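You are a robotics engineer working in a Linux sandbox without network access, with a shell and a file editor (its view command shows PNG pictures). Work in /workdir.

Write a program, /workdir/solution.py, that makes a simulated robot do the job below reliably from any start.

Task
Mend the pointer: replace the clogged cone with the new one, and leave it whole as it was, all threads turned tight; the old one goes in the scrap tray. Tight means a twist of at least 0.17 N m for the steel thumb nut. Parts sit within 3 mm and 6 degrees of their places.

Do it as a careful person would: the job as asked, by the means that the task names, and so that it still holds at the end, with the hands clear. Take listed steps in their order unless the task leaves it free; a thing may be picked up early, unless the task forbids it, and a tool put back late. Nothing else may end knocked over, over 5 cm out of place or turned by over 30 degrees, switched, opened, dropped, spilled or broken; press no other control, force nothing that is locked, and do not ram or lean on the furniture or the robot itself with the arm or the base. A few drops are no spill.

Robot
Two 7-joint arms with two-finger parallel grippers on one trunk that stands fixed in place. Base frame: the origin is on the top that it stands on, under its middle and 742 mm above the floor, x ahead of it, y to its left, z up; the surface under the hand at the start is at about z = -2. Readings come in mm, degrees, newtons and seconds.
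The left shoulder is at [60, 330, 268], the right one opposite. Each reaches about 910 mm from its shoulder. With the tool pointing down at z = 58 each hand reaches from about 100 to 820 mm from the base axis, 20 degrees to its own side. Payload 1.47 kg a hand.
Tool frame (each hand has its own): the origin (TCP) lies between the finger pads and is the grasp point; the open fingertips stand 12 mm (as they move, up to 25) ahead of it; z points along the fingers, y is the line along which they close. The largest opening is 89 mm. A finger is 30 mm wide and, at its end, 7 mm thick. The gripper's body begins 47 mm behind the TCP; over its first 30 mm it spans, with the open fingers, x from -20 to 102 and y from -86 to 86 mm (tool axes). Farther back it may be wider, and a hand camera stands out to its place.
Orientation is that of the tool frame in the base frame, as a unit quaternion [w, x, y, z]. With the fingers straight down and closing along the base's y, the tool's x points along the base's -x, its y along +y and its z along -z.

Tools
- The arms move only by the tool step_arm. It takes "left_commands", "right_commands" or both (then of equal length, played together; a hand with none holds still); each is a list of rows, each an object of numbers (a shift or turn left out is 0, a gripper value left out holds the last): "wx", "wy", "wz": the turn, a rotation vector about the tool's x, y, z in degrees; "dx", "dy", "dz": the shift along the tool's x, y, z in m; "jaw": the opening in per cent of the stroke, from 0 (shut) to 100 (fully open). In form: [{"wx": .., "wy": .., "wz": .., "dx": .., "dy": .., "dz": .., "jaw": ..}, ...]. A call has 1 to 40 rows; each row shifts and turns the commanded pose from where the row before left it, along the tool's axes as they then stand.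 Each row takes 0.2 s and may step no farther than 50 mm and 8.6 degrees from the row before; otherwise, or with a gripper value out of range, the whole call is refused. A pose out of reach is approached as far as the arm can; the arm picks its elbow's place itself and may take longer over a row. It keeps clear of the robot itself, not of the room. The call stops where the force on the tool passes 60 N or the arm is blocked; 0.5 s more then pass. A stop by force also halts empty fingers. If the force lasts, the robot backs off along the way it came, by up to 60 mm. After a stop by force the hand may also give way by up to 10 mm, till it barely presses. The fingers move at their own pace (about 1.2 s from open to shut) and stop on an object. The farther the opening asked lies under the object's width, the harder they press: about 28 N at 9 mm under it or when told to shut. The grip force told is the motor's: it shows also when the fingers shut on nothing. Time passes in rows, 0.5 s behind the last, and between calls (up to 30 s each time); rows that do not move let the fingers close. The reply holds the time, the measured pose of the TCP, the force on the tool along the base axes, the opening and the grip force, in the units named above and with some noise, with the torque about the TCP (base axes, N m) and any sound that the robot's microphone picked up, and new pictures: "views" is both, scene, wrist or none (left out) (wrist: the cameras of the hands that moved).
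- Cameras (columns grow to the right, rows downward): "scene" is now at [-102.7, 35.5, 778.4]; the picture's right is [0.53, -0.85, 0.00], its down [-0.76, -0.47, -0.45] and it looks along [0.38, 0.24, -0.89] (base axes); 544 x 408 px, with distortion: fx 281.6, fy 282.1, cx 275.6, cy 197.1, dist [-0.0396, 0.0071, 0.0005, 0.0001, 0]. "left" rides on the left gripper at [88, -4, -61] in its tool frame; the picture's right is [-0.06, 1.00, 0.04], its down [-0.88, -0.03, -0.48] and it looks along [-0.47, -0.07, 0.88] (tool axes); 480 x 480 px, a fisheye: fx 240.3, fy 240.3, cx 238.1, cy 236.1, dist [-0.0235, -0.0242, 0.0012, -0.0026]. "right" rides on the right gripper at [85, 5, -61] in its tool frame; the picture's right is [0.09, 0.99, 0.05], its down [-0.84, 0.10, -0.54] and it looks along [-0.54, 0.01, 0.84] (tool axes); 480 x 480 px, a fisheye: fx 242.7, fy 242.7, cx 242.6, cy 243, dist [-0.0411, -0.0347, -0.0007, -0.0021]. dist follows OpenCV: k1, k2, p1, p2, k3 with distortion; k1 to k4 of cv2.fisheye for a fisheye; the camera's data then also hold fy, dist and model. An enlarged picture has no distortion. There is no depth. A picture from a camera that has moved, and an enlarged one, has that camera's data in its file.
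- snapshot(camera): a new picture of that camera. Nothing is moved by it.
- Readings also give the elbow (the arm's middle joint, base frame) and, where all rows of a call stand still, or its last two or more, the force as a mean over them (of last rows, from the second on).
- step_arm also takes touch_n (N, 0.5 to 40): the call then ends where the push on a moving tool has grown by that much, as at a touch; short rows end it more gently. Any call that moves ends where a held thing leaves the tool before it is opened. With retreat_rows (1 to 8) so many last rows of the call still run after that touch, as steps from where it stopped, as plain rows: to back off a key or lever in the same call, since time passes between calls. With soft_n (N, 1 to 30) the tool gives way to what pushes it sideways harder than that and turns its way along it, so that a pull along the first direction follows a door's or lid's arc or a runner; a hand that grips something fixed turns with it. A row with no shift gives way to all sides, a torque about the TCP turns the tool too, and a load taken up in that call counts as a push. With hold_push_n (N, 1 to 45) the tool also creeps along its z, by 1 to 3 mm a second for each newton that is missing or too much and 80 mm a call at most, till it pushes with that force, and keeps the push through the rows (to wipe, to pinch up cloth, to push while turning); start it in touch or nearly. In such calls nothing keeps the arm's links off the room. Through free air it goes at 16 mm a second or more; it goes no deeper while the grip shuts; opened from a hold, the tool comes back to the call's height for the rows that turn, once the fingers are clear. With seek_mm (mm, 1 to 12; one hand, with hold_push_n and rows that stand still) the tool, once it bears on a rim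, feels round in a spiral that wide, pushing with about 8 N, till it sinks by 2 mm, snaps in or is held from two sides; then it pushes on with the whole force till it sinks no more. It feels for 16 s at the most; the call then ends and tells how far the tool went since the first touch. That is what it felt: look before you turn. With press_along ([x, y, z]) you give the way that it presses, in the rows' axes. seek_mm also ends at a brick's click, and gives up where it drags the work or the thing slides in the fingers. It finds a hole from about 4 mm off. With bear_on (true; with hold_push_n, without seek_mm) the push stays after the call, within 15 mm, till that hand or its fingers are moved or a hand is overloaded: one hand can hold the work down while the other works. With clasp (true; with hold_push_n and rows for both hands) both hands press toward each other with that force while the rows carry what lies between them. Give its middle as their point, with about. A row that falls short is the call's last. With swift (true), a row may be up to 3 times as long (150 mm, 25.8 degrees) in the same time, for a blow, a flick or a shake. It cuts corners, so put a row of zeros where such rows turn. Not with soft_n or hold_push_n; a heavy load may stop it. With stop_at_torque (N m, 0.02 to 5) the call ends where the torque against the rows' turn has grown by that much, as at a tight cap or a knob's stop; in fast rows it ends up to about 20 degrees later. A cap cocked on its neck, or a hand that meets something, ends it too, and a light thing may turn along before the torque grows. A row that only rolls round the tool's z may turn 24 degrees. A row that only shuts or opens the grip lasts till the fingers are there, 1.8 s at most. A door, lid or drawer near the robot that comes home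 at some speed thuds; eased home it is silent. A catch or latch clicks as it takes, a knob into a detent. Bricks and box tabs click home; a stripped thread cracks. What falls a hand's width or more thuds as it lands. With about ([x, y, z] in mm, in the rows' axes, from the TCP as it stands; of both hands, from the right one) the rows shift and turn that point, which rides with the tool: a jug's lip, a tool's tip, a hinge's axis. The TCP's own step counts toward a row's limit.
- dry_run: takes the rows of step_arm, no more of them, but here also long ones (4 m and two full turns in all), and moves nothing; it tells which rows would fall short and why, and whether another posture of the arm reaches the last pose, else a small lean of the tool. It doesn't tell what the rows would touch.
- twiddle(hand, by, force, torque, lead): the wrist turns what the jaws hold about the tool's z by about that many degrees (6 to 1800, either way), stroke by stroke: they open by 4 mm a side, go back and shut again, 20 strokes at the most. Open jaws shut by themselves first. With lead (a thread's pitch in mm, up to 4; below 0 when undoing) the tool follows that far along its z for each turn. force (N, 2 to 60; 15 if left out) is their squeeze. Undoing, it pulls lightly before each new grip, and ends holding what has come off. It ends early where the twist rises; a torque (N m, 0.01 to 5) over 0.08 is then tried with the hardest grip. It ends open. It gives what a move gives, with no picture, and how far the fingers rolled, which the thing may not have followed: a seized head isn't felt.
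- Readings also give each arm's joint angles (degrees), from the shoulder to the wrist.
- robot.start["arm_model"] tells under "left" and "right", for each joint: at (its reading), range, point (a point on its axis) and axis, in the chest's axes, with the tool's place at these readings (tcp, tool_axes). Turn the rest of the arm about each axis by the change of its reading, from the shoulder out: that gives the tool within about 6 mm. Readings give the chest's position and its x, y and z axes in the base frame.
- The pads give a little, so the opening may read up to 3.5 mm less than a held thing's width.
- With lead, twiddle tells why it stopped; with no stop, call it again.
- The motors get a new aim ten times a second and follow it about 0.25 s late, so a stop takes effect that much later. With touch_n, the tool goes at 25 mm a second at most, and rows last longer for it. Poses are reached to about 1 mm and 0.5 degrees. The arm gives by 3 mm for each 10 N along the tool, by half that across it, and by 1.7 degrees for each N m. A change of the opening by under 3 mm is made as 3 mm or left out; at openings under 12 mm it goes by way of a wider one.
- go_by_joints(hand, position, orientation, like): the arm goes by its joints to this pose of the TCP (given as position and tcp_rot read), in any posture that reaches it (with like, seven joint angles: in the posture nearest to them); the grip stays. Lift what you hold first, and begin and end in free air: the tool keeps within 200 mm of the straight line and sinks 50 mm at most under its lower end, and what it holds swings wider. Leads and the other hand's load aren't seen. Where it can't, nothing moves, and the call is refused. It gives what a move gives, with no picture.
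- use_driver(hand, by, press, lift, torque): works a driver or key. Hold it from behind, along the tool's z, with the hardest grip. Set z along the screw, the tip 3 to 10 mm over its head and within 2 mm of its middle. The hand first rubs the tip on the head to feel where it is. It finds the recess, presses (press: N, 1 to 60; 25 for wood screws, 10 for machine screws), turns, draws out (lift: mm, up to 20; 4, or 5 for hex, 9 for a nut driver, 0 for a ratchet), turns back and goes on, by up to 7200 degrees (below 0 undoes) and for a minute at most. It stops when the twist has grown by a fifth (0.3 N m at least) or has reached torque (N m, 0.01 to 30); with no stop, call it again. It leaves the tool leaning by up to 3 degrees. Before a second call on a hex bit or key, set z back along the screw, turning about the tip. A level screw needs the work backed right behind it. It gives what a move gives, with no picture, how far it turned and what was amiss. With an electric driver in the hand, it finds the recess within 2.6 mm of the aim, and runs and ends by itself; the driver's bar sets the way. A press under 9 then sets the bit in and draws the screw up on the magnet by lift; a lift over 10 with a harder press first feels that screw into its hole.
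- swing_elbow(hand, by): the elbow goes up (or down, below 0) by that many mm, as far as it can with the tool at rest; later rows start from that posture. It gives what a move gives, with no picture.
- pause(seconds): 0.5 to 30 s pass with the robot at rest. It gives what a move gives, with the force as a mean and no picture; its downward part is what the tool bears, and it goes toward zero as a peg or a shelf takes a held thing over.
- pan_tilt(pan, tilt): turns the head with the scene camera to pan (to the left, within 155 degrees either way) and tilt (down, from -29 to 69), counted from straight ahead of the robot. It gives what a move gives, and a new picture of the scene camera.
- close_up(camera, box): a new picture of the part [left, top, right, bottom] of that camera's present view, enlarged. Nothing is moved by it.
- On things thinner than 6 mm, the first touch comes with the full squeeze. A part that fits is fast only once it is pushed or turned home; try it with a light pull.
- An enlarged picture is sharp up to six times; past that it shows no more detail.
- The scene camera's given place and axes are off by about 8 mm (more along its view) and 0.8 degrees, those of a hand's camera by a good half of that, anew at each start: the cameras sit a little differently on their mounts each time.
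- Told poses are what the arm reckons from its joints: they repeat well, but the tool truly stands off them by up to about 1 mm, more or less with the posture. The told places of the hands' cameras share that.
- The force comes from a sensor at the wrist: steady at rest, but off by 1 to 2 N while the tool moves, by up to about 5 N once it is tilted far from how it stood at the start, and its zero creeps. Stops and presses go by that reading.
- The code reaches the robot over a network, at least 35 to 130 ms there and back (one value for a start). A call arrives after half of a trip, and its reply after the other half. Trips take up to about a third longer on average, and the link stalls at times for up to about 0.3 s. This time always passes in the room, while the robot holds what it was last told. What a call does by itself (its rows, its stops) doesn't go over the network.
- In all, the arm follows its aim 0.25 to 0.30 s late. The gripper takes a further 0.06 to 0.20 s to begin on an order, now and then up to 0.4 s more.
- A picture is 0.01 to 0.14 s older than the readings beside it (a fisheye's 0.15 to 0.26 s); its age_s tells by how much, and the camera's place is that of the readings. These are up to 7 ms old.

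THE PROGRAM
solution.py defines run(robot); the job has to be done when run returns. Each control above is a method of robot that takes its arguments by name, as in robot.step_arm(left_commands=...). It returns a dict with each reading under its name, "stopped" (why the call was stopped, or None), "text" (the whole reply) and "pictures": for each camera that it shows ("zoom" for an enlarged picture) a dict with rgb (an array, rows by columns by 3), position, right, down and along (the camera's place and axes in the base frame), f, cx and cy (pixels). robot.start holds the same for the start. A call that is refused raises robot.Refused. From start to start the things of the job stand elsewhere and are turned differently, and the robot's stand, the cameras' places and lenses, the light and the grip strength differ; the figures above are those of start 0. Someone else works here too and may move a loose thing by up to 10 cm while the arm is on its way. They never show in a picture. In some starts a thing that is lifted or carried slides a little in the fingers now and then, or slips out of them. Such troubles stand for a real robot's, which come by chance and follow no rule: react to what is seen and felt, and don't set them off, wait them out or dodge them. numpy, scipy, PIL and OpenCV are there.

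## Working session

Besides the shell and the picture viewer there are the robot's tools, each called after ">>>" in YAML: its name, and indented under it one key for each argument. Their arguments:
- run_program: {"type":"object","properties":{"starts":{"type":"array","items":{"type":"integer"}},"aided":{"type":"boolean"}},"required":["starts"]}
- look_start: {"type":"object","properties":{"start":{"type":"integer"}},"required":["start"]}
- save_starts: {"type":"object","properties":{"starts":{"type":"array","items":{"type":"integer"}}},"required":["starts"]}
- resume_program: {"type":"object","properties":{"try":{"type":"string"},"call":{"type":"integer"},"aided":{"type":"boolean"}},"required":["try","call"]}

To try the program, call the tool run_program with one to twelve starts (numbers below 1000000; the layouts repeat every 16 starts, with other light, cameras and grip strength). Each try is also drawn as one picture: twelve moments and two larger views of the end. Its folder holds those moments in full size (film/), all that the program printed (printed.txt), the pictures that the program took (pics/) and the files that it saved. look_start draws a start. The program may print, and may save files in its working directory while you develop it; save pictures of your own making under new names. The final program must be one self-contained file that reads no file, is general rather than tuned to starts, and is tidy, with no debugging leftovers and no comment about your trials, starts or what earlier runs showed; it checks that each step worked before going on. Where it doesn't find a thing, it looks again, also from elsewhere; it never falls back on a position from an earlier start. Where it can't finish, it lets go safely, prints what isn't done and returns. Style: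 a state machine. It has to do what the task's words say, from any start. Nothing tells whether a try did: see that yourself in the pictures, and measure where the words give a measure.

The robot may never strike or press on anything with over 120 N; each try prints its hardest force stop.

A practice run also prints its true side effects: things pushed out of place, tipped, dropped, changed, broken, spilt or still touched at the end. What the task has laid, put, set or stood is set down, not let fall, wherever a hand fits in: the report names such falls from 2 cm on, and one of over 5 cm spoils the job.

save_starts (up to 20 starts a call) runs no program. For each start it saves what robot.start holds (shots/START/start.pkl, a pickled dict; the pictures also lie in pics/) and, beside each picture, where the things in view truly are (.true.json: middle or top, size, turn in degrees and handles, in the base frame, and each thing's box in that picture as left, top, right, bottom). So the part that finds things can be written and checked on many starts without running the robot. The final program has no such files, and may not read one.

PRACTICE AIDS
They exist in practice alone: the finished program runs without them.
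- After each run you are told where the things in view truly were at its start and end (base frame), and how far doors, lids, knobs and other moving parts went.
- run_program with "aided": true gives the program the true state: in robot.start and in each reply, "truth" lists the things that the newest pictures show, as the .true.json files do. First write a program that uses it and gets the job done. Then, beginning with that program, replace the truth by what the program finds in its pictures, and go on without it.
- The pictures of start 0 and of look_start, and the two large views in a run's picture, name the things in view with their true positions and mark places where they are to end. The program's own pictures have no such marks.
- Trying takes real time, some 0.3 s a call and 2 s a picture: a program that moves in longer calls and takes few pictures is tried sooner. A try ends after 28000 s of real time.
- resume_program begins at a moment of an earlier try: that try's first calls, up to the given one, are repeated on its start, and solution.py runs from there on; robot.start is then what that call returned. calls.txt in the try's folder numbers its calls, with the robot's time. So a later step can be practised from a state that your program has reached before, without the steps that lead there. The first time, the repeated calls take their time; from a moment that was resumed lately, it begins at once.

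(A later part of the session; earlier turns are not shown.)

View /tmp/m.png

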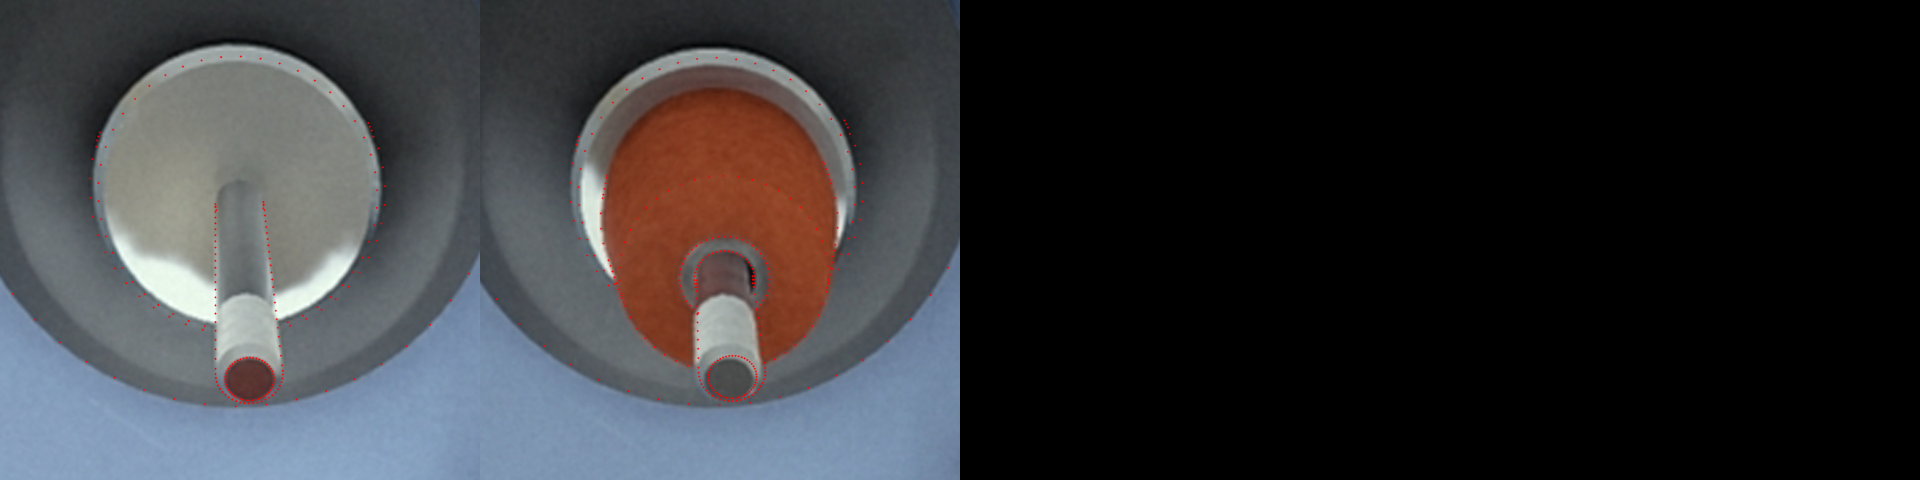

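```bash
cd /workdir && cat mk.sh && wc -l src/*.py && cat src/a_geometry.py src/b_arm.py
```

```text
#!/bin/bash
# mk.sh [final]: builds solution.py from src/, with tracing unless "final"
cd /workdir; if [ "$1" = final ]; then cat src/*.py > solution.py; else cat src/*.py dev/trace.py $@ > solution.py; fi; python3 -c "import solution" && wc -l solution.py
   79 src/a_geometry.py
  154 src/b_arm.py
  310 src/c_vision.py
   20 src/d_shapes.py
   45 src/e_table.py
  300 src/f_bench.py
  374 src/g_job.py
 1282 total
from collections import Counter
from enum import Enum
from functools import cached_property

import cv2
import numpy as np
from scipy import ndimage
from scipy.spatial.transform import Rotation

UP = np.array([0.0, 0.0, 1.0])


class Trouble(Exception):
    """A step did not work; the message tells what was seen or felt."""


# ---------------------------------------------------------------- geometry

def wrap(angle):
    return (angle + 180) % 360 - 180


def heading(angle):
    """Level unit vector(s) at an azimuth in degrees."""
    a = np.radians(angle)
    return np.stack([np.cos(a), np.sin(a), 0 * a], -1)


def azimuth(v):
    return float(np.degrees(np.arctan2(v[1], v[0])))


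def apart(p, q):
    """Level distance of points."""
    return np.linalg.norm(np.subtract(p, q)[..., :2], axis=-1)


def disc(radius, step):
    """Level shifts that fill a disc."""
    line = step * np.arange(-(radius // step), radius // step + 1)
    shifts = np.stack(np.meshgrid(line, line, 0.0), -1).reshape(-1, 3)
    return shifts[apart(shifts, 0) <= radius]


def at_height(p, z):
    return np.array([p[0], p[1], z], float)


def turned(degrees):
    return Rotation.from_rotvec(degrees, degrees=True).as_matrix()


def downward(yaw):
    """Tool axes with the fingers down and the camera looking toward the azimuth yaw."""
    return np.stack([-heading(yaw), heading(yaw + 90), -UP], 1)


def leaning(toward, dip):
    """Tool axes with the fingers dipping toward an azimuth and the camera to their left."""
    z = heading(toward) * np.cos(np.radians(dip)) - UP * np.sin(np.radians(dip))
    x = heading(toward + 90)
    return np.stack([x, np.cross(z, x), z], 1)


def tip_lead(opening):
    """How far the fingertips stand ahead of the TCP; they swing on 55 mm links."""
    return np.sqrt(55 ** 2 - (opening / 2 - 8.9) ** 2) - 30.0



def hand_points(opening):
    """Points on the outside of a hand, in its tool frame."""
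    half = opening / 2
    quarter = [(15, half + 7, tip_lead(opening)), (0, half + 7, tip_lead(opening)),
               (15, half + 22, -5), (15, half + 45, -26), (24, 52, -50), (37, 52, -90),
               (45, 45, -200)]
    points = [(a * x, b * y, z) for x, y, z in quarter for a in (1, -1) for b in (1, -1)]
    return np.array(points + [(x, b * y, z) for b in (1, -1)
                              for x, y, z in ((-55, 30, -87), (75, 15, -55), (110, 15, -65))])

# ---------------------------------------------------------------- arms

class Arm:
    """One arm: keeps its readings and its commanded pose, and turns poses into rows."""

    STROKE = 89.0

    def __init__(self, robot, side, readings):
        self.robot, self.side, self.readings = robot, side, readings
        shoulder = robot.start["arm_model"][side]["point"][0]
        self.foot = at_height(np.add(shoulder, robot.start["chest position"]), 0)
        self.resync()

    def read(self, name):
        return np.array(self.readings[f"{self.side}_{name}"], float)

    @property
    def position(self):
        return self.read("position")

    @property
    def axes(self):
        return Rotation.from_quat(np.roll(self.read("tcp_rot"), -1)).as_matrix()

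    @property
    def pose(self):
        return self.position, self.axes

    @property
    def width(self):
        return float(self.read("width"))

    @property
    def force(self):
        return self.read("contact_force")

    @property
    def yaw(self):
        return azimuth(self.aim_axes[:, 1]) - 90

    @property
    def flipped(self):
        """Whether the wrist is turned over, which lets the tool come close to the arm's foot."""
        return abs(self.read("joint angles")[4]) > 90

    def polar(self, p):
        return apart(p, self.foot), azimuth(p - self.foot)

    def roll(self, p=None, yaw=None):
        """Yaw counted from the outward direction, in (-360, 0), a span the wrist can sweep."""
        if p is None:
            p, yaw = self.aim, self.yaw
        return (yaw - self.polar(p)[1]) % 360 - 360

    def resync(self):
        self.aim, self.aim_axes = self.position, self.axes

    def call(self, tool, **arguments):
        try:
            reply = getattr(self.robot, tool)(**arguments)
        except self.robot.Refused as refusal:
            raise Trouble(f"{tool} was refused: {refusal}") from None
        self.readings.update(reply)
        return reply

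    def rows_to(self, p, axes=None, step=30.0, opening=None):
        """Rows for a straight move; the commanded pose advances to its end."""
        axes = self.aim_axes if axes is None else axes
        turn = Rotation.from_matrix(self.aim_axes.T @ axes).as_rotvec(degrees=True)
        shift = p - self.aim
        turn[np.abs(turn) < 1e-6] = 0
        most = 8.2 if turn[:2].any() else 23
        count = int(np.ceil(max(np.linalg.norm(shift) / step, np.linalg.norm(turn) / most, 1)))
        rows = []
        for i in range(count):
            local = (self.aim_axes @ turned(turn * i / count)).T @ shift / 1000
            values = np.r_[local, turn] / count
            rows.append(dict(zip(("dx", "dy", "dz", "wx", "wy", "wz"), values.tolist())))
        if opening is not None:
            rows[0].update(self.jaw_row(opening))
        self.aim, self.aim_axes = np.array(p, float), axes
        return rows

    def jaw_row(self, opening):
        return {"jaw": float(np.clip(100 * opening / self.STROKE, 0, 100))}

    def play(self, rows, **options):
        """Runs rows; returns why they were stopped, or None. Falling short is trouble."""
        for first in range(0, len(rows), 40):
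            reply = self.call("step_arm", **{f"{self.side}_commands": rows[first:first + 40]},
                              **options)
            short = "out of reach" in reply["text"]
            if short or reply["stopped"]:
                self.resync()
            if reply["stopped"]:
                return reply["stopped"]
            if short:
                raise Trouble(f"the {self.side} hand cannot reach its aim")
        return None

    def play_freely(self, rows):
        stop = self.play(rows)
        if stop:
            raise Trouble(f"the {self.side} hand was stopped: {stop}")

    def move(self, p, axes=None, step=30.0, opening=None):
        self.play_freely(self.rows_to(p, axes, step, opening) + [{}])

    def feel_to(self, p, step=2.0, force=4.0):
        """Moves until something is touched; tells whether it was. The aim stays on the line."""
        way, axes = p - self.aim, self.aim_axes
        if not self.play(self.rows_to(p, step=step), touch_n=force):
            return False
        self.aim, self.aim_axes = p + way * (way @ (self.position - p)) / (way @ way), axes
        return True

    def set_jaws(self, opening):
        self.play([self.jaw_row(opening), {}])

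    def press(self, force, tare, until=lambda: False):
        """Builds up a downward push (below 0, a pull) free of side force; tells if it got there."""
        for _ in range(8 + int(abs(force) / 4)):
            miss = self.force - tare - force * UP
            if until() or np.abs(miss).max() < 2.5:
                return True
            if self.play(self.rows_to(self.aim + np.clip(miss * (0.15, 0.15, 0.3), -2, 2))):
                return until()
        return False

    def sweep(self, p, yaw, opening=None):
        """Takes the downward tool to a place and yaw: straight, but round the arm's foot."""
        start, roll = self.aim, self.roll()
        twist = self.roll(p, yaw) - roll
        nearest = min(self.polar(start)[0], self.polar(p)[0], 250)
        swing = wrap(self.polar(p)[1] - self.polar(start)[1])
        count = int(np.ceil(max(np.linalg.norm(p - start) / 30, abs(swing + twist) / 7, 1)))
        rows = []
        for share in np.arange(1, count + 1) / count:
            point = start + share * (p - start)
            reach, bearing = self.polar(point)
            rows += self.rows_to(self.foot + max(reach, nearest) * heading(bearing) + point[2] * UP,
                                 downward(bearing + roll + share * twist), 45, opening)
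        self.play_freely(rows + [{}])

    def take_posture(self, p, yaw, joints):
        turn = np.roll(Rotation.from_matrix(downward(yaw)).as_quat(), 1)
        reply = self.call("go_by_joints", hand=self.side, position=p.tolist(),
                          orientation=turn.tolist(), like=[float(j) for j in joints])
        self.aim, self.aim_axes = p, downward(yaw)
        if reply["stopped"]:
            self.resync()
            raise Trouble(f"the {self.side} arm was stopped: {reply['stopped']}")
```

```bash
cd /workdir && cat src/c_vision.py src/d_shapes.py src/e_table.py
```

```text
# ---------------------------------------------------------------- pictures

class View:
    """A picture with its camera; tool is the pose of the hand that carries the camera."""

    def __init__(self, picture, tool=None):
        self.picture, self.tool = picture, tool
        self.told_eye = np.array(picture["position"], float)
        self.told_axes = np.stack([picture[k] for k in ("right", "down", "along")], 1)
        self.correct(np.zeros(6))
        self.tones = np.log(cv2.GaussianBlur(np.float32(picture["rgb"]), (0, 0), 0.8) + 25)
        self.clear = np.zeros(self.tones.shape[:2], np.uint8)
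        self.clear[3:-3, 3:-3] = 1
        if picture.get("model") == "fisheye":
            rows, columns = np.indices(self.clear.shape)
            rim = 0.47 * min(self.clear.shape)
            self.clear[np.hypot(columns - picture["cx"], rows - picture["cy"]) > rim] = 0
        self.fields = {}

    def correct(self, mount):
        """Applies the error of the camera's mount: a shift and a turn in the tool's axes."""
        axes = np.eye(3) if self.tool is None else self.tool[1]
        self.eye = self.told_eye + axes @ mount[:3]
        self.axes = turned(axes @ mount[3:]) @ self.told_axes

    def project(self, points):
        x, y, z = np.moveaxis((points - self.eye) @ self.axes, -1, 0)
        picture = self.picture
        k = picture.get("dist")
        if picture.get("model") == "fisheye":
            r = np.hypot(x, y) + 1e-9
            angle = np.minimum(np.arctan2(r, z), 1.3)
            gain = angle * np.polyval([k[3], k[2], k[1], k[0], 1], angle ** 2) / r
        else:
            gain = 1 / np.maximum(z, 1)
            if k is not None:
                gain = gain * np.polyval([k[1], k[0], 1], np.minimum((x * x + y * y) * gain ** 2, 3))
        return np.stack([picture["f"] * x * gain + picture["cx"],
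                         picture.get("fy", picture["f"]) * y * gain + picture["cy"]], -1) - 0.5

    def pixels_per_mm(self, point):
        return self.picture["f"] / np.linalg.norm(point - self.eye)

    def hide(self, corners):
        """Marks what lies behind a convex body as unseen."""
        outline = cv2.convexHull(np.int32(np.clip(self.project(corners), -2e4, 2e4)))
        cv2.fillConvexPoly(self.clear, outline, 0)

    def pick(self, image, pixels):
        """The image's values at the nearest pixels; the border stands for all outside."""
        height, width = self.clear.shape
        columns = np.clip(pixels[..., 0] + 0.5, 0, width - 1).astype(int)
        rows = np.clip(pixels[..., 1] + 0.5, 0, height - 1).astype(int)
        return image[rows, columns]

    def sees(self, points):
        return self.pick(self.clear, self.project(points)) > 0

    @cached_property
    def blueness(self):
        """Blue against red, counted from the level that parts the table from grey things."""
        blue = np.log(cv2.GaussianBlur(np.float32(self.picture["rgb"]), (0, 0), 1) + 6) @ [-1, 0, 1]
        values = blue[self.clear > 0]
        level = np.percentile(values, [20, 90]).mean()
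        for _ in range(4):
            level = (np.median(values[values < level]) + np.median(values[values >= level])) / 2
        return blue - level

    @cached_property
    def bare(self):
        """The pixels that show the bare table."""
        return ndimage.binary_opening((self.blueness > 0) & (self.clear > 0), iterations=1)

    def normals(self, points, tangents):
        along = self.project(points + 0.1 * tangents) - self.project(points)
        along /= np.linalg.norm(along, axis=-1, keepdims=True) + 1e-9
        return along[..., ::-1] * [1, -1]

    def field(self, slack):
        """Edge directions as doubled angles, of size near 1 within slack pixels of any edge."""
        slack = max(0.5, round(2 * slack) / 2)
        if slack not in self.fields:
            smooth = cv2.GaussianBlur(self.tones, (0, 0), 0.6 * slack)
            gradient = (cv2.Sobel(smooth, -1, 1, 0) + 1j * cv2.Sobel(smooth, -1, 0, 1)) / 8
            floor = (0.035 / np.hypot(0.6 * slack, 1.2)) ** 2
            self.fields[slack] = (gradient ** 2).sum(2) / ((np.abs(gradient) ** 2).sum(2) + floor)
        return self.fields[slack]

    def agreement(self, points, tangents, shifts, slack_mm):
        """For each shift of an outline: how well it lies on edges (0 to 1), and the share seen."""
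        normals = self.normals(points, tangents)
        pixels = self.project(points + shifts[:, None])
        field = self.field(slack_mm * self.pixels_per_mm(points.mean(0)))
        seen = self.pick(self.clear, pixels)
        match = (self.pick(field, pixels) * (normals[:, 0] - 1j * normals[:, 1]) ** 2).real
        return (match * seen).mean(1), seen.mean(1)

    def edges_near(self, points, tangents, reach):
        """The picture's edges within reach pixels of an outline: pixels, normals, which exist."""
        pixels, normals = self.project(points), self.normals(points, tangents)
        steps = np.arange(-np.ceil(reach) - 1, np.ceil(reach) + 1.1, 0.5)
        line = pixels[:, None] + steps[:, None] * normals[:, None]
        beside = (normals[:, ::-1] * [1, -1])[:, None]
        tones = sum(cv2.remap(self.tones, np.float32(line + k * beside), None, cv2.INTER_CUBIC,
                              borderMode=cv2.BORDER_REPLICATE) for k in (-1.5, 0, 1.5)) / 3
        light = np.exp(tones - tones.mean(1, keepdims=True))
        slope = np.linalg.norm(light[:, 2:] - light[:, :-2], axis=2)
        before, here, after = slope[:, :-2], slope[:, 1:-1], slope[:, 2:]
        peaks = (here >= before) & (here > after) & (here > 0.018)
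        merit = peaks * np.sqrt(here) / (1 + (steps[2:-2] / reach) ** 2)
        best = np.arange(len(points)), merit.argmax(1)
        bend = np.minimum(before[best] - 2 * here[best] + after[best], -1e-9)
        offset = steps[2:-2][best[1]] + np.clip((before[best] - after[best]) / bend / 4, -0.3, 0.3)
        found = (merit[best] > 0) & (self.pick(self.clear, pixels) > 0)
        return pixels + offset[:, None] * normals, normals, found


class Shape:
    """A body of revolution: its profile (radius, height) and the circles that show as edges.

    A part also has the height of its seat in the pointer, and that of the fingertips on it.
    """

    def __init__(self, name, profile, creases, seat=0.0, hold=0.0):
        self.name, self.seat, self.hold = name, seat, hold
        self.profile = np.array(profile, float)
        self.creases = np.array(creases, float).reshape(-1, 2)
        self.radius, self.height = self.profile.max(0)

    def under(self, other):
        """This body with a part on its seat."""
        own, seat = self.profile, other.seat
        lift, top = [0, seat], seat + other.height
        below = (own[:, 1] < seat) | ((own[:, 1] == seat) & (own[:, 0] > other.profile[0, 0]))
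        profile = [own[below], other.profile + lift]
        if self.height > top:
            profile += [[(np.interp(top, own[:, 1], own[:, 0]), top)], own[own[:, 1] > top]]
        shown = (self.creases[:, 1] <= seat) | (self.creases[:, 1] > top)
        creases = np.vstack([self.creases[shown], other.creases + lift])
        return Shape(self.name, np.vstack(profile), creases)

    def girth(self, z):
        """The radius at a height; 0 above and below the body."""
        return np.interp(z, *self.profile.T[::-1], left=0, right=0)

    def ring(self, margin):
        """Points on the table all round the body."""
        return (self.radius + margin) * heading(np.arange(0, 360, 20))

    def outline(self, eye):
        """Points and tangents of the edges seen from eye, all in the body's own frame."""
        profile = np.vstack([(0, 0), self.profile, (0, self.height)])
        run = np.diff(profile, axis=0)
        far, toward = np.hypot(eye[0], eye[1]) + 1e-6, azimuth(eye)
        # A band of the surface faces the eye where gain * cos(angle from the eye) > bound.
        gain = run[:, 1] * far
        bound = run[:, 1] * profile[:-1, 0] + run[:, 0] * (eye[2] - profile[:-1, 1])
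        angles = np.arange(3.75, 360, 7.5)
        faces = gain[:, None] * np.cos(np.radians(angles)) > bound[:, None]
        circles = {tuple(corner): angles[faces[i] != faces[i + 1]]
                   for i, corner in enumerate(self.profile)}
        circles.update({tuple(crease): angles for crease in self.creases})
        points = [r * heading(toward + a) + z * UP for (r, z), a in circles.items()]
        tangents = [heading(toward + a + 90) for a in circles.values()]
        for i in np.flatnonzero(np.abs(bound) < np.abs(gain)):
            length = np.linalg.norm(run[i])
            count = int(length / 2.5 + 0.5)
            along = profile[i] + (np.arange(count)[:, None] + 0.5) / max(count, 1) * run[i]
            for side in (1, -1):
                out = heading(toward + side * np.degrees(np.arccos(bound[i] / gain[i])))
                points.append(along @ [out, UP])
                tangents.append(np.tile(run[i] @ [out, UP] / length, (count, 1)))
        points, tangents = np.vstack(points), np.vstack(tangents)
        rays = (eye - points) / np.linalg.norm(eye - points, axis=1, keepdims=True)
        path = points[:, None] + np.arange(0, self.height + self.radius, 1.5)[:, None] * rays[:, None]
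        inside = apart(path, 0) < self.girth(path[..., 2]) - 0.15
        seen = ~inside[:, 1:].any(1)
        return points[seen], tangents[seen]


class Rim:
    """The rim of an oblong tray."""

    def __init__(self, name, length, width, height):
        self.name, self.radius, self.height = name, np.hypot(length, width) / 2, height
        corners = np.array([(a * length / 2, b * width / 2, height)
                            for a, b in ((1, 1), (-1, 1), (-1, -1), (1, -1))])
        sides = np.roll(corners, -1, 0) - corners
        shares = np.linspace(0.12, 0.88, 16)
        self.points = np.vstack([corners + share * sides for share in shares])
        self.tangents = np.tile(sides / np.linalg.norm(sides, axis=1)[:, None], (len(shares), 1))

    def girth(self, z):
        return self.radius

    def ring(self, margin):
        return self.points * (1, 1, 0) + margin * np.cross(self.tangents, UP)

    def outline(self, eye):
        return self.points, self.tangents


class Body:
    """A shape at a place (the middle of its foot), with a size factor and axes."""

    def __init__(self, shape, place, size=1.0, axes=None):
        self.shape, self.place, self.size = shape, np.array(place, float), size
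        self.axes = np.eye(3) if axes is None else axes
        self.support = 0.0

    def point(self, local):
        return self.place + self.size * np.asarray(local) @ self.axes.T

    @property
    def middle(self):
        return self.point(UP * self.shape.height / 2)

    @property
    def top(self):
        return self.point(UP * self.shape.height)

    def local_outline(self, view):
        return self.shape.outline((view.eye - self.place) @ self.axes / self.size)

    def outline(self, view):
        points, tangents = self.local_outline(view)
        return self.point(points), tangents @ self.axes.T

    def changed(self, by):
        """A copy changed by a shift (3), a growth (1) and a turn about its middle (3)."""
        body = Body(self.shape, self.place + by[:3], self.size * (1 + by[3]), self.axes)
        if np.any(by[4:7]):
            middle = body.middle
            body.axes = turned(by[4:7]) @ self.axes
            body.place += middle - body.middle
        return body

    def moved_to(self, place):
        return Body(self.shape, place, self.size, self.axes)

    def carried(self, before, after):
        """Where the body is once the tool has gone from one pose to another."""
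        turn = after[1] @ before[1].T
        return Body(self.shape, after[0] + turn @ (self.place - before[0]), self.size,
                    turn @ self.axes)


def freedoms(*sizes):
    """Rows for fit: each of the changes by itself, left out where its size is 0."""
    rows = np.diag(np.r_[sizes, np.zeros(max(7 - len(sizes), 0))])
    return rows[rows.any(1)]


def fit(body, views, freedom, reaches=(2.0, 1.0, 0.5, 0.4), mount=None):
    """Fits a body's outline to the edges in the views; returns the fitted body.

    The rows of freedom are the changes that are allowed, each as large as it is likely to be:
    seven columns as in Body.changed and, with mount, six more that refine it in place.
    The body's support is the share of its visible outline that lies on edges.
    """
    total = np.zeros(len(freedom))
    for reach in reaches:
        matches = []
        for view in views:
            local, tangents = body.local_outline(view)
            density = view.pixels_per_mm(body.middle)
            pixels, normals, found = view.edges_near(body.point(local), tangents @ body.axes.T,
                                                     max(reach * density, 1.5))
            tolerance = max(0.3 * reach * density, 0.45)
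            matches.append((view, local[found], pixels[found], normals[found] / tolerance,
                            max(view.sees(body.point(local)).sum(), 0.4 * len(local))))

        def misses(step):
            change = step @ freedom
            trial, gaps = body.changed(change), []
            for view, local, pixels, normals, _ in matches:
                if mount is not None:
                    view.correct(mount + change[7:])
                gaps.append(((view.project(trial.point(local)) - pixels) * normals).sum(1))
            return gaps

        gaps = np.concatenate(misses(0 * total))
        slopes = np.stack([(np.concatenate(misses(0.01 * unit)) - gaps) / 0.01
                           for unit in np.eye(len(total))], 1)
        step = 0 * total
        for _ in range(8):
            weighted = slopes.T * 0.25 / (1 + (gaps + slopes @ step) ** 2)
            step = -np.linalg.solve(weighted @ slopes + np.eye(len(total)), weighted @ gaps + total)
        supports = [(np.abs(gap) < 2).sum() / match[-1] for gap, match in zip(misses(step), matches)]
        total += step
        body = body.changed(step @ freedom)
        body.support = min(supports)
        if mount is not None:
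            mount += (step @ freedom)[7:]
    return body



def agreement(body, views, places, slack):
    """How well the body's outline lies on the views' edges at each of the places (0 to 1)."""
    totals = np.zeros((2, len(places)))
    tiles = np.round((places - places.mean(0)) / 70)
    for tile in np.unique(tiles, axis=0):
        chosen = (tiles == tile).all(1)
        trial = body.moved_to(places[chosen].mean(0))
        for view in views:
            totals[:, chosen] += view.agreement(*trial.outline(view), places[chosen] - trial.place,
                                                slack)
    return totals[0] / np.maximum(totals[1], 0.6)


# ---------------------------------------------------------------- the things, in mm at size 1

FLANGE, BOSS, SPINDLE = 21.0, 29.0, 87.0
PITCH, THREAD = 1.25, 7.7
BASE = Shape("pointer", [(47.5, 0), (47.9, 2.5), (47.9, 12), (38.4, FLANGE), (24, FLANGE), (24, 27.5),
                         (22.5, BOSS), (3.9, BOSS), (3.9, 85.8), (2.8, SPINDLE)],
             [(22.5, BOSS), (2.8, SPINDLE)])
OLD, NEW = (Shape(name, [(18.3, 0), (18.3, 10.5), (14.45, 30.2)],
                  [(14.45, 30.2), (6.25, 30.2), (4.2, 30.2)], seat=BOSS, hold=4)
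            for name in ("clogged cone", "new cone"))
COLLAR = Shape("collar", [(10.9, 0), (11.3, 0.5), (11.3, 14.5), (10.8, 15)], [(10.8, 15), (4.6, 15)],
               seat=59.2, hold=4)
NUT = Shape("nut", [(7.5, 0), (7.5, 5), (12.5, 5), (12.5, 14), (11.5, 15)], [(11.5, 15), (4.2, 15)],
            seat=74.2, hold=4.5)
HOOD = Shape("hood", [(27, 0), (27, 71.5), (26.5, 73.7), (25, 75.4), (23, 76), (12, 76.9)], [(27, 0)],
             seat=FLANGE, hold=48)
TUBE, TUBE_OFFSET = Shape("tube", [(6.05, 0), (6.05, 13.4), (5.4, 14)], [(4.2, 14)]), 15.0
TRAY = Rim("scrap tray", 115, 95, 27)


# ---------------------------------------------------------------- the table

class Table:
    """A map made from wide views: where the table is bare, and where tall things or walls rise."""

    CELL, CORNER, COUNT = 5.0, np.array([-250.0, -450.0]), (230, 300)

    def __init__(self, views, z):
        self.views, self.z = views, z
        grid = self.CORNER + self.CELL * np.moveaxis(np.indices(self.COUNT), 0, -1)
        self.cells = np.dstack([grid, np.full(self.COUNT, z)])
        patches, _ = ndimage.label(np.any([v.pick(v.bare, v.project(self.cells)) for v in views], 0))
        if not patches.any():
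            raise Trouble("the table is not seen")
        bare = patches == np.bincount(patches[patches > 0]).argmax()
        top = np.zeros(self.COUNT, np.uint8)
        cv2.fillConvexPoly(top, cv2.convexHull(cv2.findNonZero(np.uint8(bare))), 1)
        self.room = self.depth(bare)
        self.to_wall = self.depth(top > 0)
        self.to_tall = self.depth(bare | (self.depth(self.room > -75) > 95))

    def depth(self, mask):
        """How deep each cell lies inside the mask; below zero outside it."""
        return self.CELL * (ndimage.distance_transform_edt(mask) - ndimage.distance_transform_edt(~mask))

    def at(self, layer, points):
        index = np.moveaxis((points[..., :2] - self.CORNER) / self.CELL, -1, 0)
        return ndimage.map_coordinates(layer, index.reshape(2, -1), order=1,
                                       mode="nearest").reshape(index.shape[1:])

    def likeness(self, body, places):
        """How much each place looks like the body standing free on the table (0 to 1)."""
        def bare_share(margin):
            ring = body.point(body.shape.ring(margin)) - body.place
            return (self.at(self.room, places[:, None] + ring) > 0).mean(1)

        alone = np.minimum(bare_share(18) / 0.6, 1) * np.minimum(1.4 - bare_share(-10), 1)
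        return alone * agreement(body, self.views, places, 4.0)

    def blueness(self, patches):
        """For each patch of points, the least blueness that a view shows there."""
        return np.min([np.median(view.pick(view.blueness * view.clear, view.project(patches)), axis=-1)
                       for view in self.views], axis=0)
```

```bash
cd /workdir && cat src/f_bench.py
```

```text
class Eye:
    """The camera on the working hand."""

    def __init__(self, arm):
        self.arm, self.mount = arm, np.zeros(6)
        self.first = View(arm.robot.start["pictures"][arm.side], arm.pose)

    def view(self, picture, load):
        place, axes = self.arm.pose
        view = View(picture, (place, axes))
        view.correct(self.mount)
        half, tip = self.arm.width / 2, tip_lead(self.arm.width) + 2
        for side in (1, -1):
            finger = [(x, side * (half + y), z) for x in (-17, 17)
                      for y, z in ((-1.5, tip), (12, tip), (-1.5, -45), (55, -30))]
            view.hide(place + finger @ axes.T)
        if load is not None:
            ring = load.shape.ring(2)
            view.hide(load.point(np.vstack([ring, ring + load.shape.height * UP])))
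        return view

    def wide(self, load=None):
        """A whole picture; load is a held body that is in the way."""
        side = self.arm.side
        return self.view(self.arm.call("snapshot", camera=side)["pictures"][side], load)

    def close(self, point, reach, load=None):
        """An enlarged picture of what lies within reach of a point."""
        (place, axes), (first_place, first_axes) = self.arm.pose, self.first.tool
        point = first_place + first_axes @ axes.T @ (point - place)
        self.first.correct(self.mount)
        frame = np.array(self.first.clear.shape[::-1])
        half = np.clip(reach * self.first.pixels_per_mm(point), frame.min() / 12, frame.min() / 3)
        middle = np.clip(self.first.project(point), half, frame - half)
        box = [int(edge) for edge in np.r_[middle - half, middle + half]]
        return self.view(self.arm.call("close_up", camera=self.arm.side, box=box)["pictures"]["zoom"],
                         load)


# ---------------------------------------------------------------- getting about and looking

class Bench:
    """Where things are, and how the working hand gets to them and finds them."""

    TOOL = np.zeros(3), np.eye(3)
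    HIGH = 340.0        # over everything on the table
    NEAR, FAR = 245.0, 335.0        # the wrist is turned over within NEAR, and back beyond FAR

    def __init__(self, robot):
        readings = dict(robot.start)
        self.hand = Arm(robot, "left", readings)
        self.holder = Holder(Arm(robot, "right", readings))
        self.eye = Eye(self.hand)
        self.table, self.z, self.size = None, 0.0, 1.0
        self.bodies = {}        # what stands on the table
        self.grip = None        # the held body, in the tool's frame

    @property
    def load(self):
        return self.grip and self.grip.carried(self.TOOL, self.hand.pose)

    def overhang(self):
        """How far the fingers or their load reach below the TCP."""
        return max(25, self.grip.place[2]) if self.grip else 25

    def clearance(self, points, but=None):
        """The least gap between the points (last axes) and the things, the walls and the arm's post."""
        table, height = self.table, points[..., 2] - self.z
        gaps = [table.at(table.to_wall, points) + 10,
                np.maximum(table.at(table.to_tall, points) + height / 3, height - 300),
                apart(points, self.hand.foot) - 75]
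        for thing, body in self.bodies.items():
            if thing is not but:
                girth = body.shape.girth(np.clip(height - 10, 6, body.shape.height - 6))
                top = body.top[2] + (TUBE.height if body.shape.height > 70 else 0)
                gaps.append(np.maximum(apart(points, body.place) - girth, points[..., 2] - top))
        return np.min(gaps, axis=(0, -1))

    def best_yaw(self, p, opening, but=None, wish=None):
        """The yaw nearest to the wish that leaves the hand room at p, and that room."""
        bearing = self.hand.polar(p)[1]
        yaws = bearing + np.arange(-165, -49, 1.0)
        points = p + np.array([hand_points(opening) @ downward(yaw).T for yaw in yaws])
        gaps = self.clearance(points, but)
        best = np.argmax(np.minimum(gaps, 18) - 0.1 * abs(wrap(yaws - (wish or bearing - 100))))
        return yaws[best], gaps[best]

    def free_spot(self, part):
        """A bare place near the pointer where the part can wait and be taken up again."""
        table, pointer = self.table, self.bodies[BASE].place
        spots = table.cells[::2, ::2][table.room[::2, ::2] > part.radius + 20]
        for thing, body in self.bodies.items():
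            distance = 120 if {HOOD, BASE, TRAY} & {part, thing} else 68
            spots = spots[apart(spots, body.place) > distance]
        reach = apart(spots, self.hand.foot)
        low, high = (185, self.FAR - 30) if self.hand.flipped else (self.NEAR + 15, 450)
        cost = (apart(spots, pointer) + 6 * np.abs(reach - np.clip(reach, low, high))
                + 300 * self.holder.in_the_way(spots))
        for spot in spots[np.argsort(cost)][:600]:
            if self.best_yaw(spot + (part.hold + 23) * UP, 2 * part.radius + 18)[1] > 14:
                return spot
        raise Trouble(f"no free place is seen for the {part.name}")

    def rise(self, z=None):
        """Lifts the hand straight up, by default till it clears the pointer."""
        z = self.z + 130 + self.overhang() if z is None else z
        if self.hand.aim[2] < z - 1:
            self.hand.move(at_height(self.hand.aim, z), step=20)

    def turn_wrist(self):
        hand = self.hand
        self.holder.withdraw()
        self.rise(self.HIGH - 20)
        inner, outer = (hand.foot + reach * heading(-45) + z * UP
                        for reach, z in ((230, self.HIGH - 20), (300, self.HIGH)))
        if hand.flipped:
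            hand.sweep(inner, -135)
            hand.take_posture(outer, -135, [45, -35, 0, 130, 0, 82, 90])
        else:
            hand.sweep(outer, -135)
            hand.take_posture(inner, -135, [55, -27, -8, 126, 174, -82, -85])

    def travel(self, p, yaw, opening=None, z=None):
        """Takes the hand over a place, above the pointer's height."""
        hand = self.hand
        z = self.z + 130 + self.overhang() if z is None else z
        self.rise()
        reach = hand.polar(p)[0]
        if reach > self.FAR if hand.flipped else reach < self.NEAR:
            self.turn_wrist()
        if self.holder.in_the_way(p):
            self.holder.withdraw()
        if hand.aim[2] > z + 60:
            hand.sweep(at_height(p, z + 60), yaw, opening)
        hand.sweep(at_height(p, z), yaw, opening)

    def survey(self, bearings):
        """Maps the table from high above, at some bearings from the arm's foot."""
        hand, views = self.hand, []
        self.holder.withdraw()
        self.rise(self.HIGH)
        for bearing in bearings:
            p, yaw = hand.foot + 300 * heading(bearing) + self.HIGH * UP, bearing - 90
            if bearing < 15 or self.clearance(p + hand_points(89) @ downward(yaw).T) > 20:
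                hand.sweep(p, yaw)
                views.append(self.eye.wide(self.load))
        self.table = Table(views, self.z)

    def recognise(self, thing, shape):
        """Picks a thing out on the map; tells whether it is there."""
        table = self.table
        reach = apart(table.cells, self.hand.foot)
        places = table.cells[(table.room < 10) & (table.room > -shape.radius - 30)
                             & (table.to_wall > 10) & (reach > 100) & (reach < 620)
                             & (apart(table.cells, 0) > 100)]
        for other, body in self.bodies.items():
            if other is not thing:
                places = places[apart(places, body.place) > 0.6 * (shape.radius + body.shape.radius)]
        trials = [Body(shape, places[0], self.size, turned(yaw * UP))
                  for yaw in (range(0, 180, 10) if thing is TRAY else [0])]
        scores = np.array([table.likeness(trial, places) for trial in trials])
        if thing is NEW:
            scores *= table.blueness(places[:, None] + shape.ring(-7) + 25 * UP) < -0.4
        trial, place = np.unravel_index(scores.argmax(), scores.shape)
        if scores.max() < (0.3 if thing is NEW else 0.5):
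            return False
        self.bodies[thing] = trials[trial].moved_to(places[place])
        return True

    def search(self, thing, shape):
        """Looks for a thing all over the table, if need be from more and more places."""
        for bearings in ((12, -22, -56), (-70, -40, -5, 30), (50, 12, -22, -56, -80)):
            self.survey(bearings)
            if self.recognise(thing, shape):
                return
        raise Trouble(f"the {thing.name} is not found")

    def look_at(self, thing, spread):
        """Measures a thing near its expected place; tells whether it is there."""
        body = self.bodies[thing]
        extent = np.hypot(body.shape.radius, 0.4 * body.shape.height) + spread
        self.view = view = self.eye.close(body.middle, 1.1 * extent, self.load)
        slack = 3.0 if thing is TRAY else 1.0
        places = body.place + disc(spread, slack)
        scores = agreement(body, [view], places, slack)
        body = body.moved_to(places[scores.argmax()])
        if thing is not TRAY:
            body = fit(body, [view], freedoms(2, 2))
        if scores.max() < 0.45 or (thing is not TRAY and body.support < 0.45):
            return False
        self.bodies[thing] = body
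        return True

    def visit(self, thing, height, opening, wish=None, aside=0.0):
        """Hovers over a thing, wherever it has got to, turned for work at a height above it."""
        for _ in range(3):
            body = self.bodies[thing]
            yaw, _ = self.best_yaw(body.place + height * UP, opening, thing, wish)
            self.travel(body.place, yaw, None if self.grip else opening)
            if aside:
                self.hand.move(self.hand.aim + aside * heading(yaw))
            if self.look_at(thing, 15):
                return self.bodies[thing]
            self.search(thing, body.shape)
        raise Trouble(f"the {thing.name} is not recognised from near by")

    def tube_bearing(self, body):
        """The side of the hood's top on which its tube stands, in the last close picture."""
        bearings = np.arange(0, 360, 1.5)
        places = body.top + TUBE_OFFSET * self.size * heading(bearings)
        return bearings[agreement(Body(TUBE, body.top, self.size), [self.view], places, 1.0).argmax()]


class Holder:
    """The second hand, whose shut fingertips press on the flange of the pointer's base."""

    DIP, PUSH = 45.0, 32.0

    def __init__(self, arm):
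        self.arm, self.spot, self.toward, self.bearing = arm, None, None, False
        self.home = arm.foot + 300 * heading(10) + Bench.HIGH * UP

    @property
    def way(self):
        """The way to push: the leaning arm yields unevenly, which makes the force upright."""
        return -UP * np.cos(np.radians(19)) - heading(self.toward) * np.sin(np.radians(19))

    def rest(self):
        self.arm.take_posture(self.home, -50, [10, -35, 0, 130, 0, 82, -120])

    def in_the_way(self, points):
        if self.spot is None:
            return np.zeros(np.shape(points)[:-1], bool)
        along, across = ((points - self.spot) @ heading(self.toward + turn) for turn in (0, 90))
        return (along < -30) & (np.abs(across - 30) < 170)

    def pose(self, pointer, toward, radius, lift):
        """The tool's pose with its fingertips at a radius, and lifted off the flange."""
        axes = leaning(toward, self.DIP)
        tips = pointer.point(FLANGE * UP) - radius * heading(toward) + (lift + 3.7) * UP
        return tips - tip_lead(0) * axes[:, 2], axes

    def choose_side(self, bench):
        """A direction that suits both arms and keeps the hand off the things around."""
        pointer, table = bench.bodies[BASE], bench.table
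        natural, bearing = self.arm.polar(pointer.place)[1], bench.hand.polar(pointer.place)[1]
        low, high = (-120, -95) if bench.hand.flipped else (-135, -75)

        def cost(toward):
            p, axes = self.pose(pointer, toward, 33, 0)
            points = p + hand_points(20)[8:] @ axes.T
            low_points = points[points[:, 2] < bench.z + 45]
            gap = min(bench.clearance(points, BASE),
                      table.at(table.room, low_points[apart(low_points, pointer.place) > 85]).min())
            roll = toward - 180 - bearing
            return (abs(toward - natural) + 3 * abs(roll - np.clip(roll, low, high))
                    + 2 * np.clip(8 - gap, 0, 16))

        return min(natural + np.arange(-35, 36, 5), key=cost)

    def apply(self, bench):
        if self.spot is not None:
            return
        arm, pointer = self.arm, bench.bodies[BASE]
        self.spot, self.toward = pointer.place, self.choose_side(bench)
        wall = HOOD.radius * pointer.size

        def at(radius, lift):
            return self.pose(pointer, self.toward, wall + radius, lift)[0]

        axes = leaning(self.toward, self.DIP)
        arm.resync()
        arm.play_freely(arm.rows_to(at(60, 220), axes, opening=0))
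        arm.move(at(20, 35), step=20)
        arm.resync()
        tare = arm.force
        if arm.feel_to(at(10, 4), 5, force=6):
            raise Trouble("the holding hand met something above the base")
        # Brushing the hood and drawing back leaves the fingertips on the narrow flat of the flange.
        arm.play_freely(arm.rows_to(at(1.5, 4), step=2) + [{}, {}] + arm.rows_to(at(3.3, 4)))
        if not arm.feel_to(at(3.3, -5), 1):
            raise Trouble("the holding hand does not feel the base")
        self.bearing = True
        arm.play([{}] * 15, hold_push_n=self.PUSH, press_along=(self.way @ axes).tolist(), bear_on=True)
        if (arm.force - tare)[2] < 0.7 * self.PUSH:
            raise Trouble("the holding hand has no firm purchase on the base")

    def withdraw(self):
        if self.spot is None:
            return
        arm = self.arm
        if self.bearing:
            arm.move(arm.aim - 35 * self.way, step=5)
            self.bearing = False
        arm.resync()
        arm.play_freely(arm.rows_to(at_height(arm.aim - 50 * heading(self.toward), 260), step=20)
                        + arm.rows_to(self.home, downward(-50)))
        self.spot = None
```

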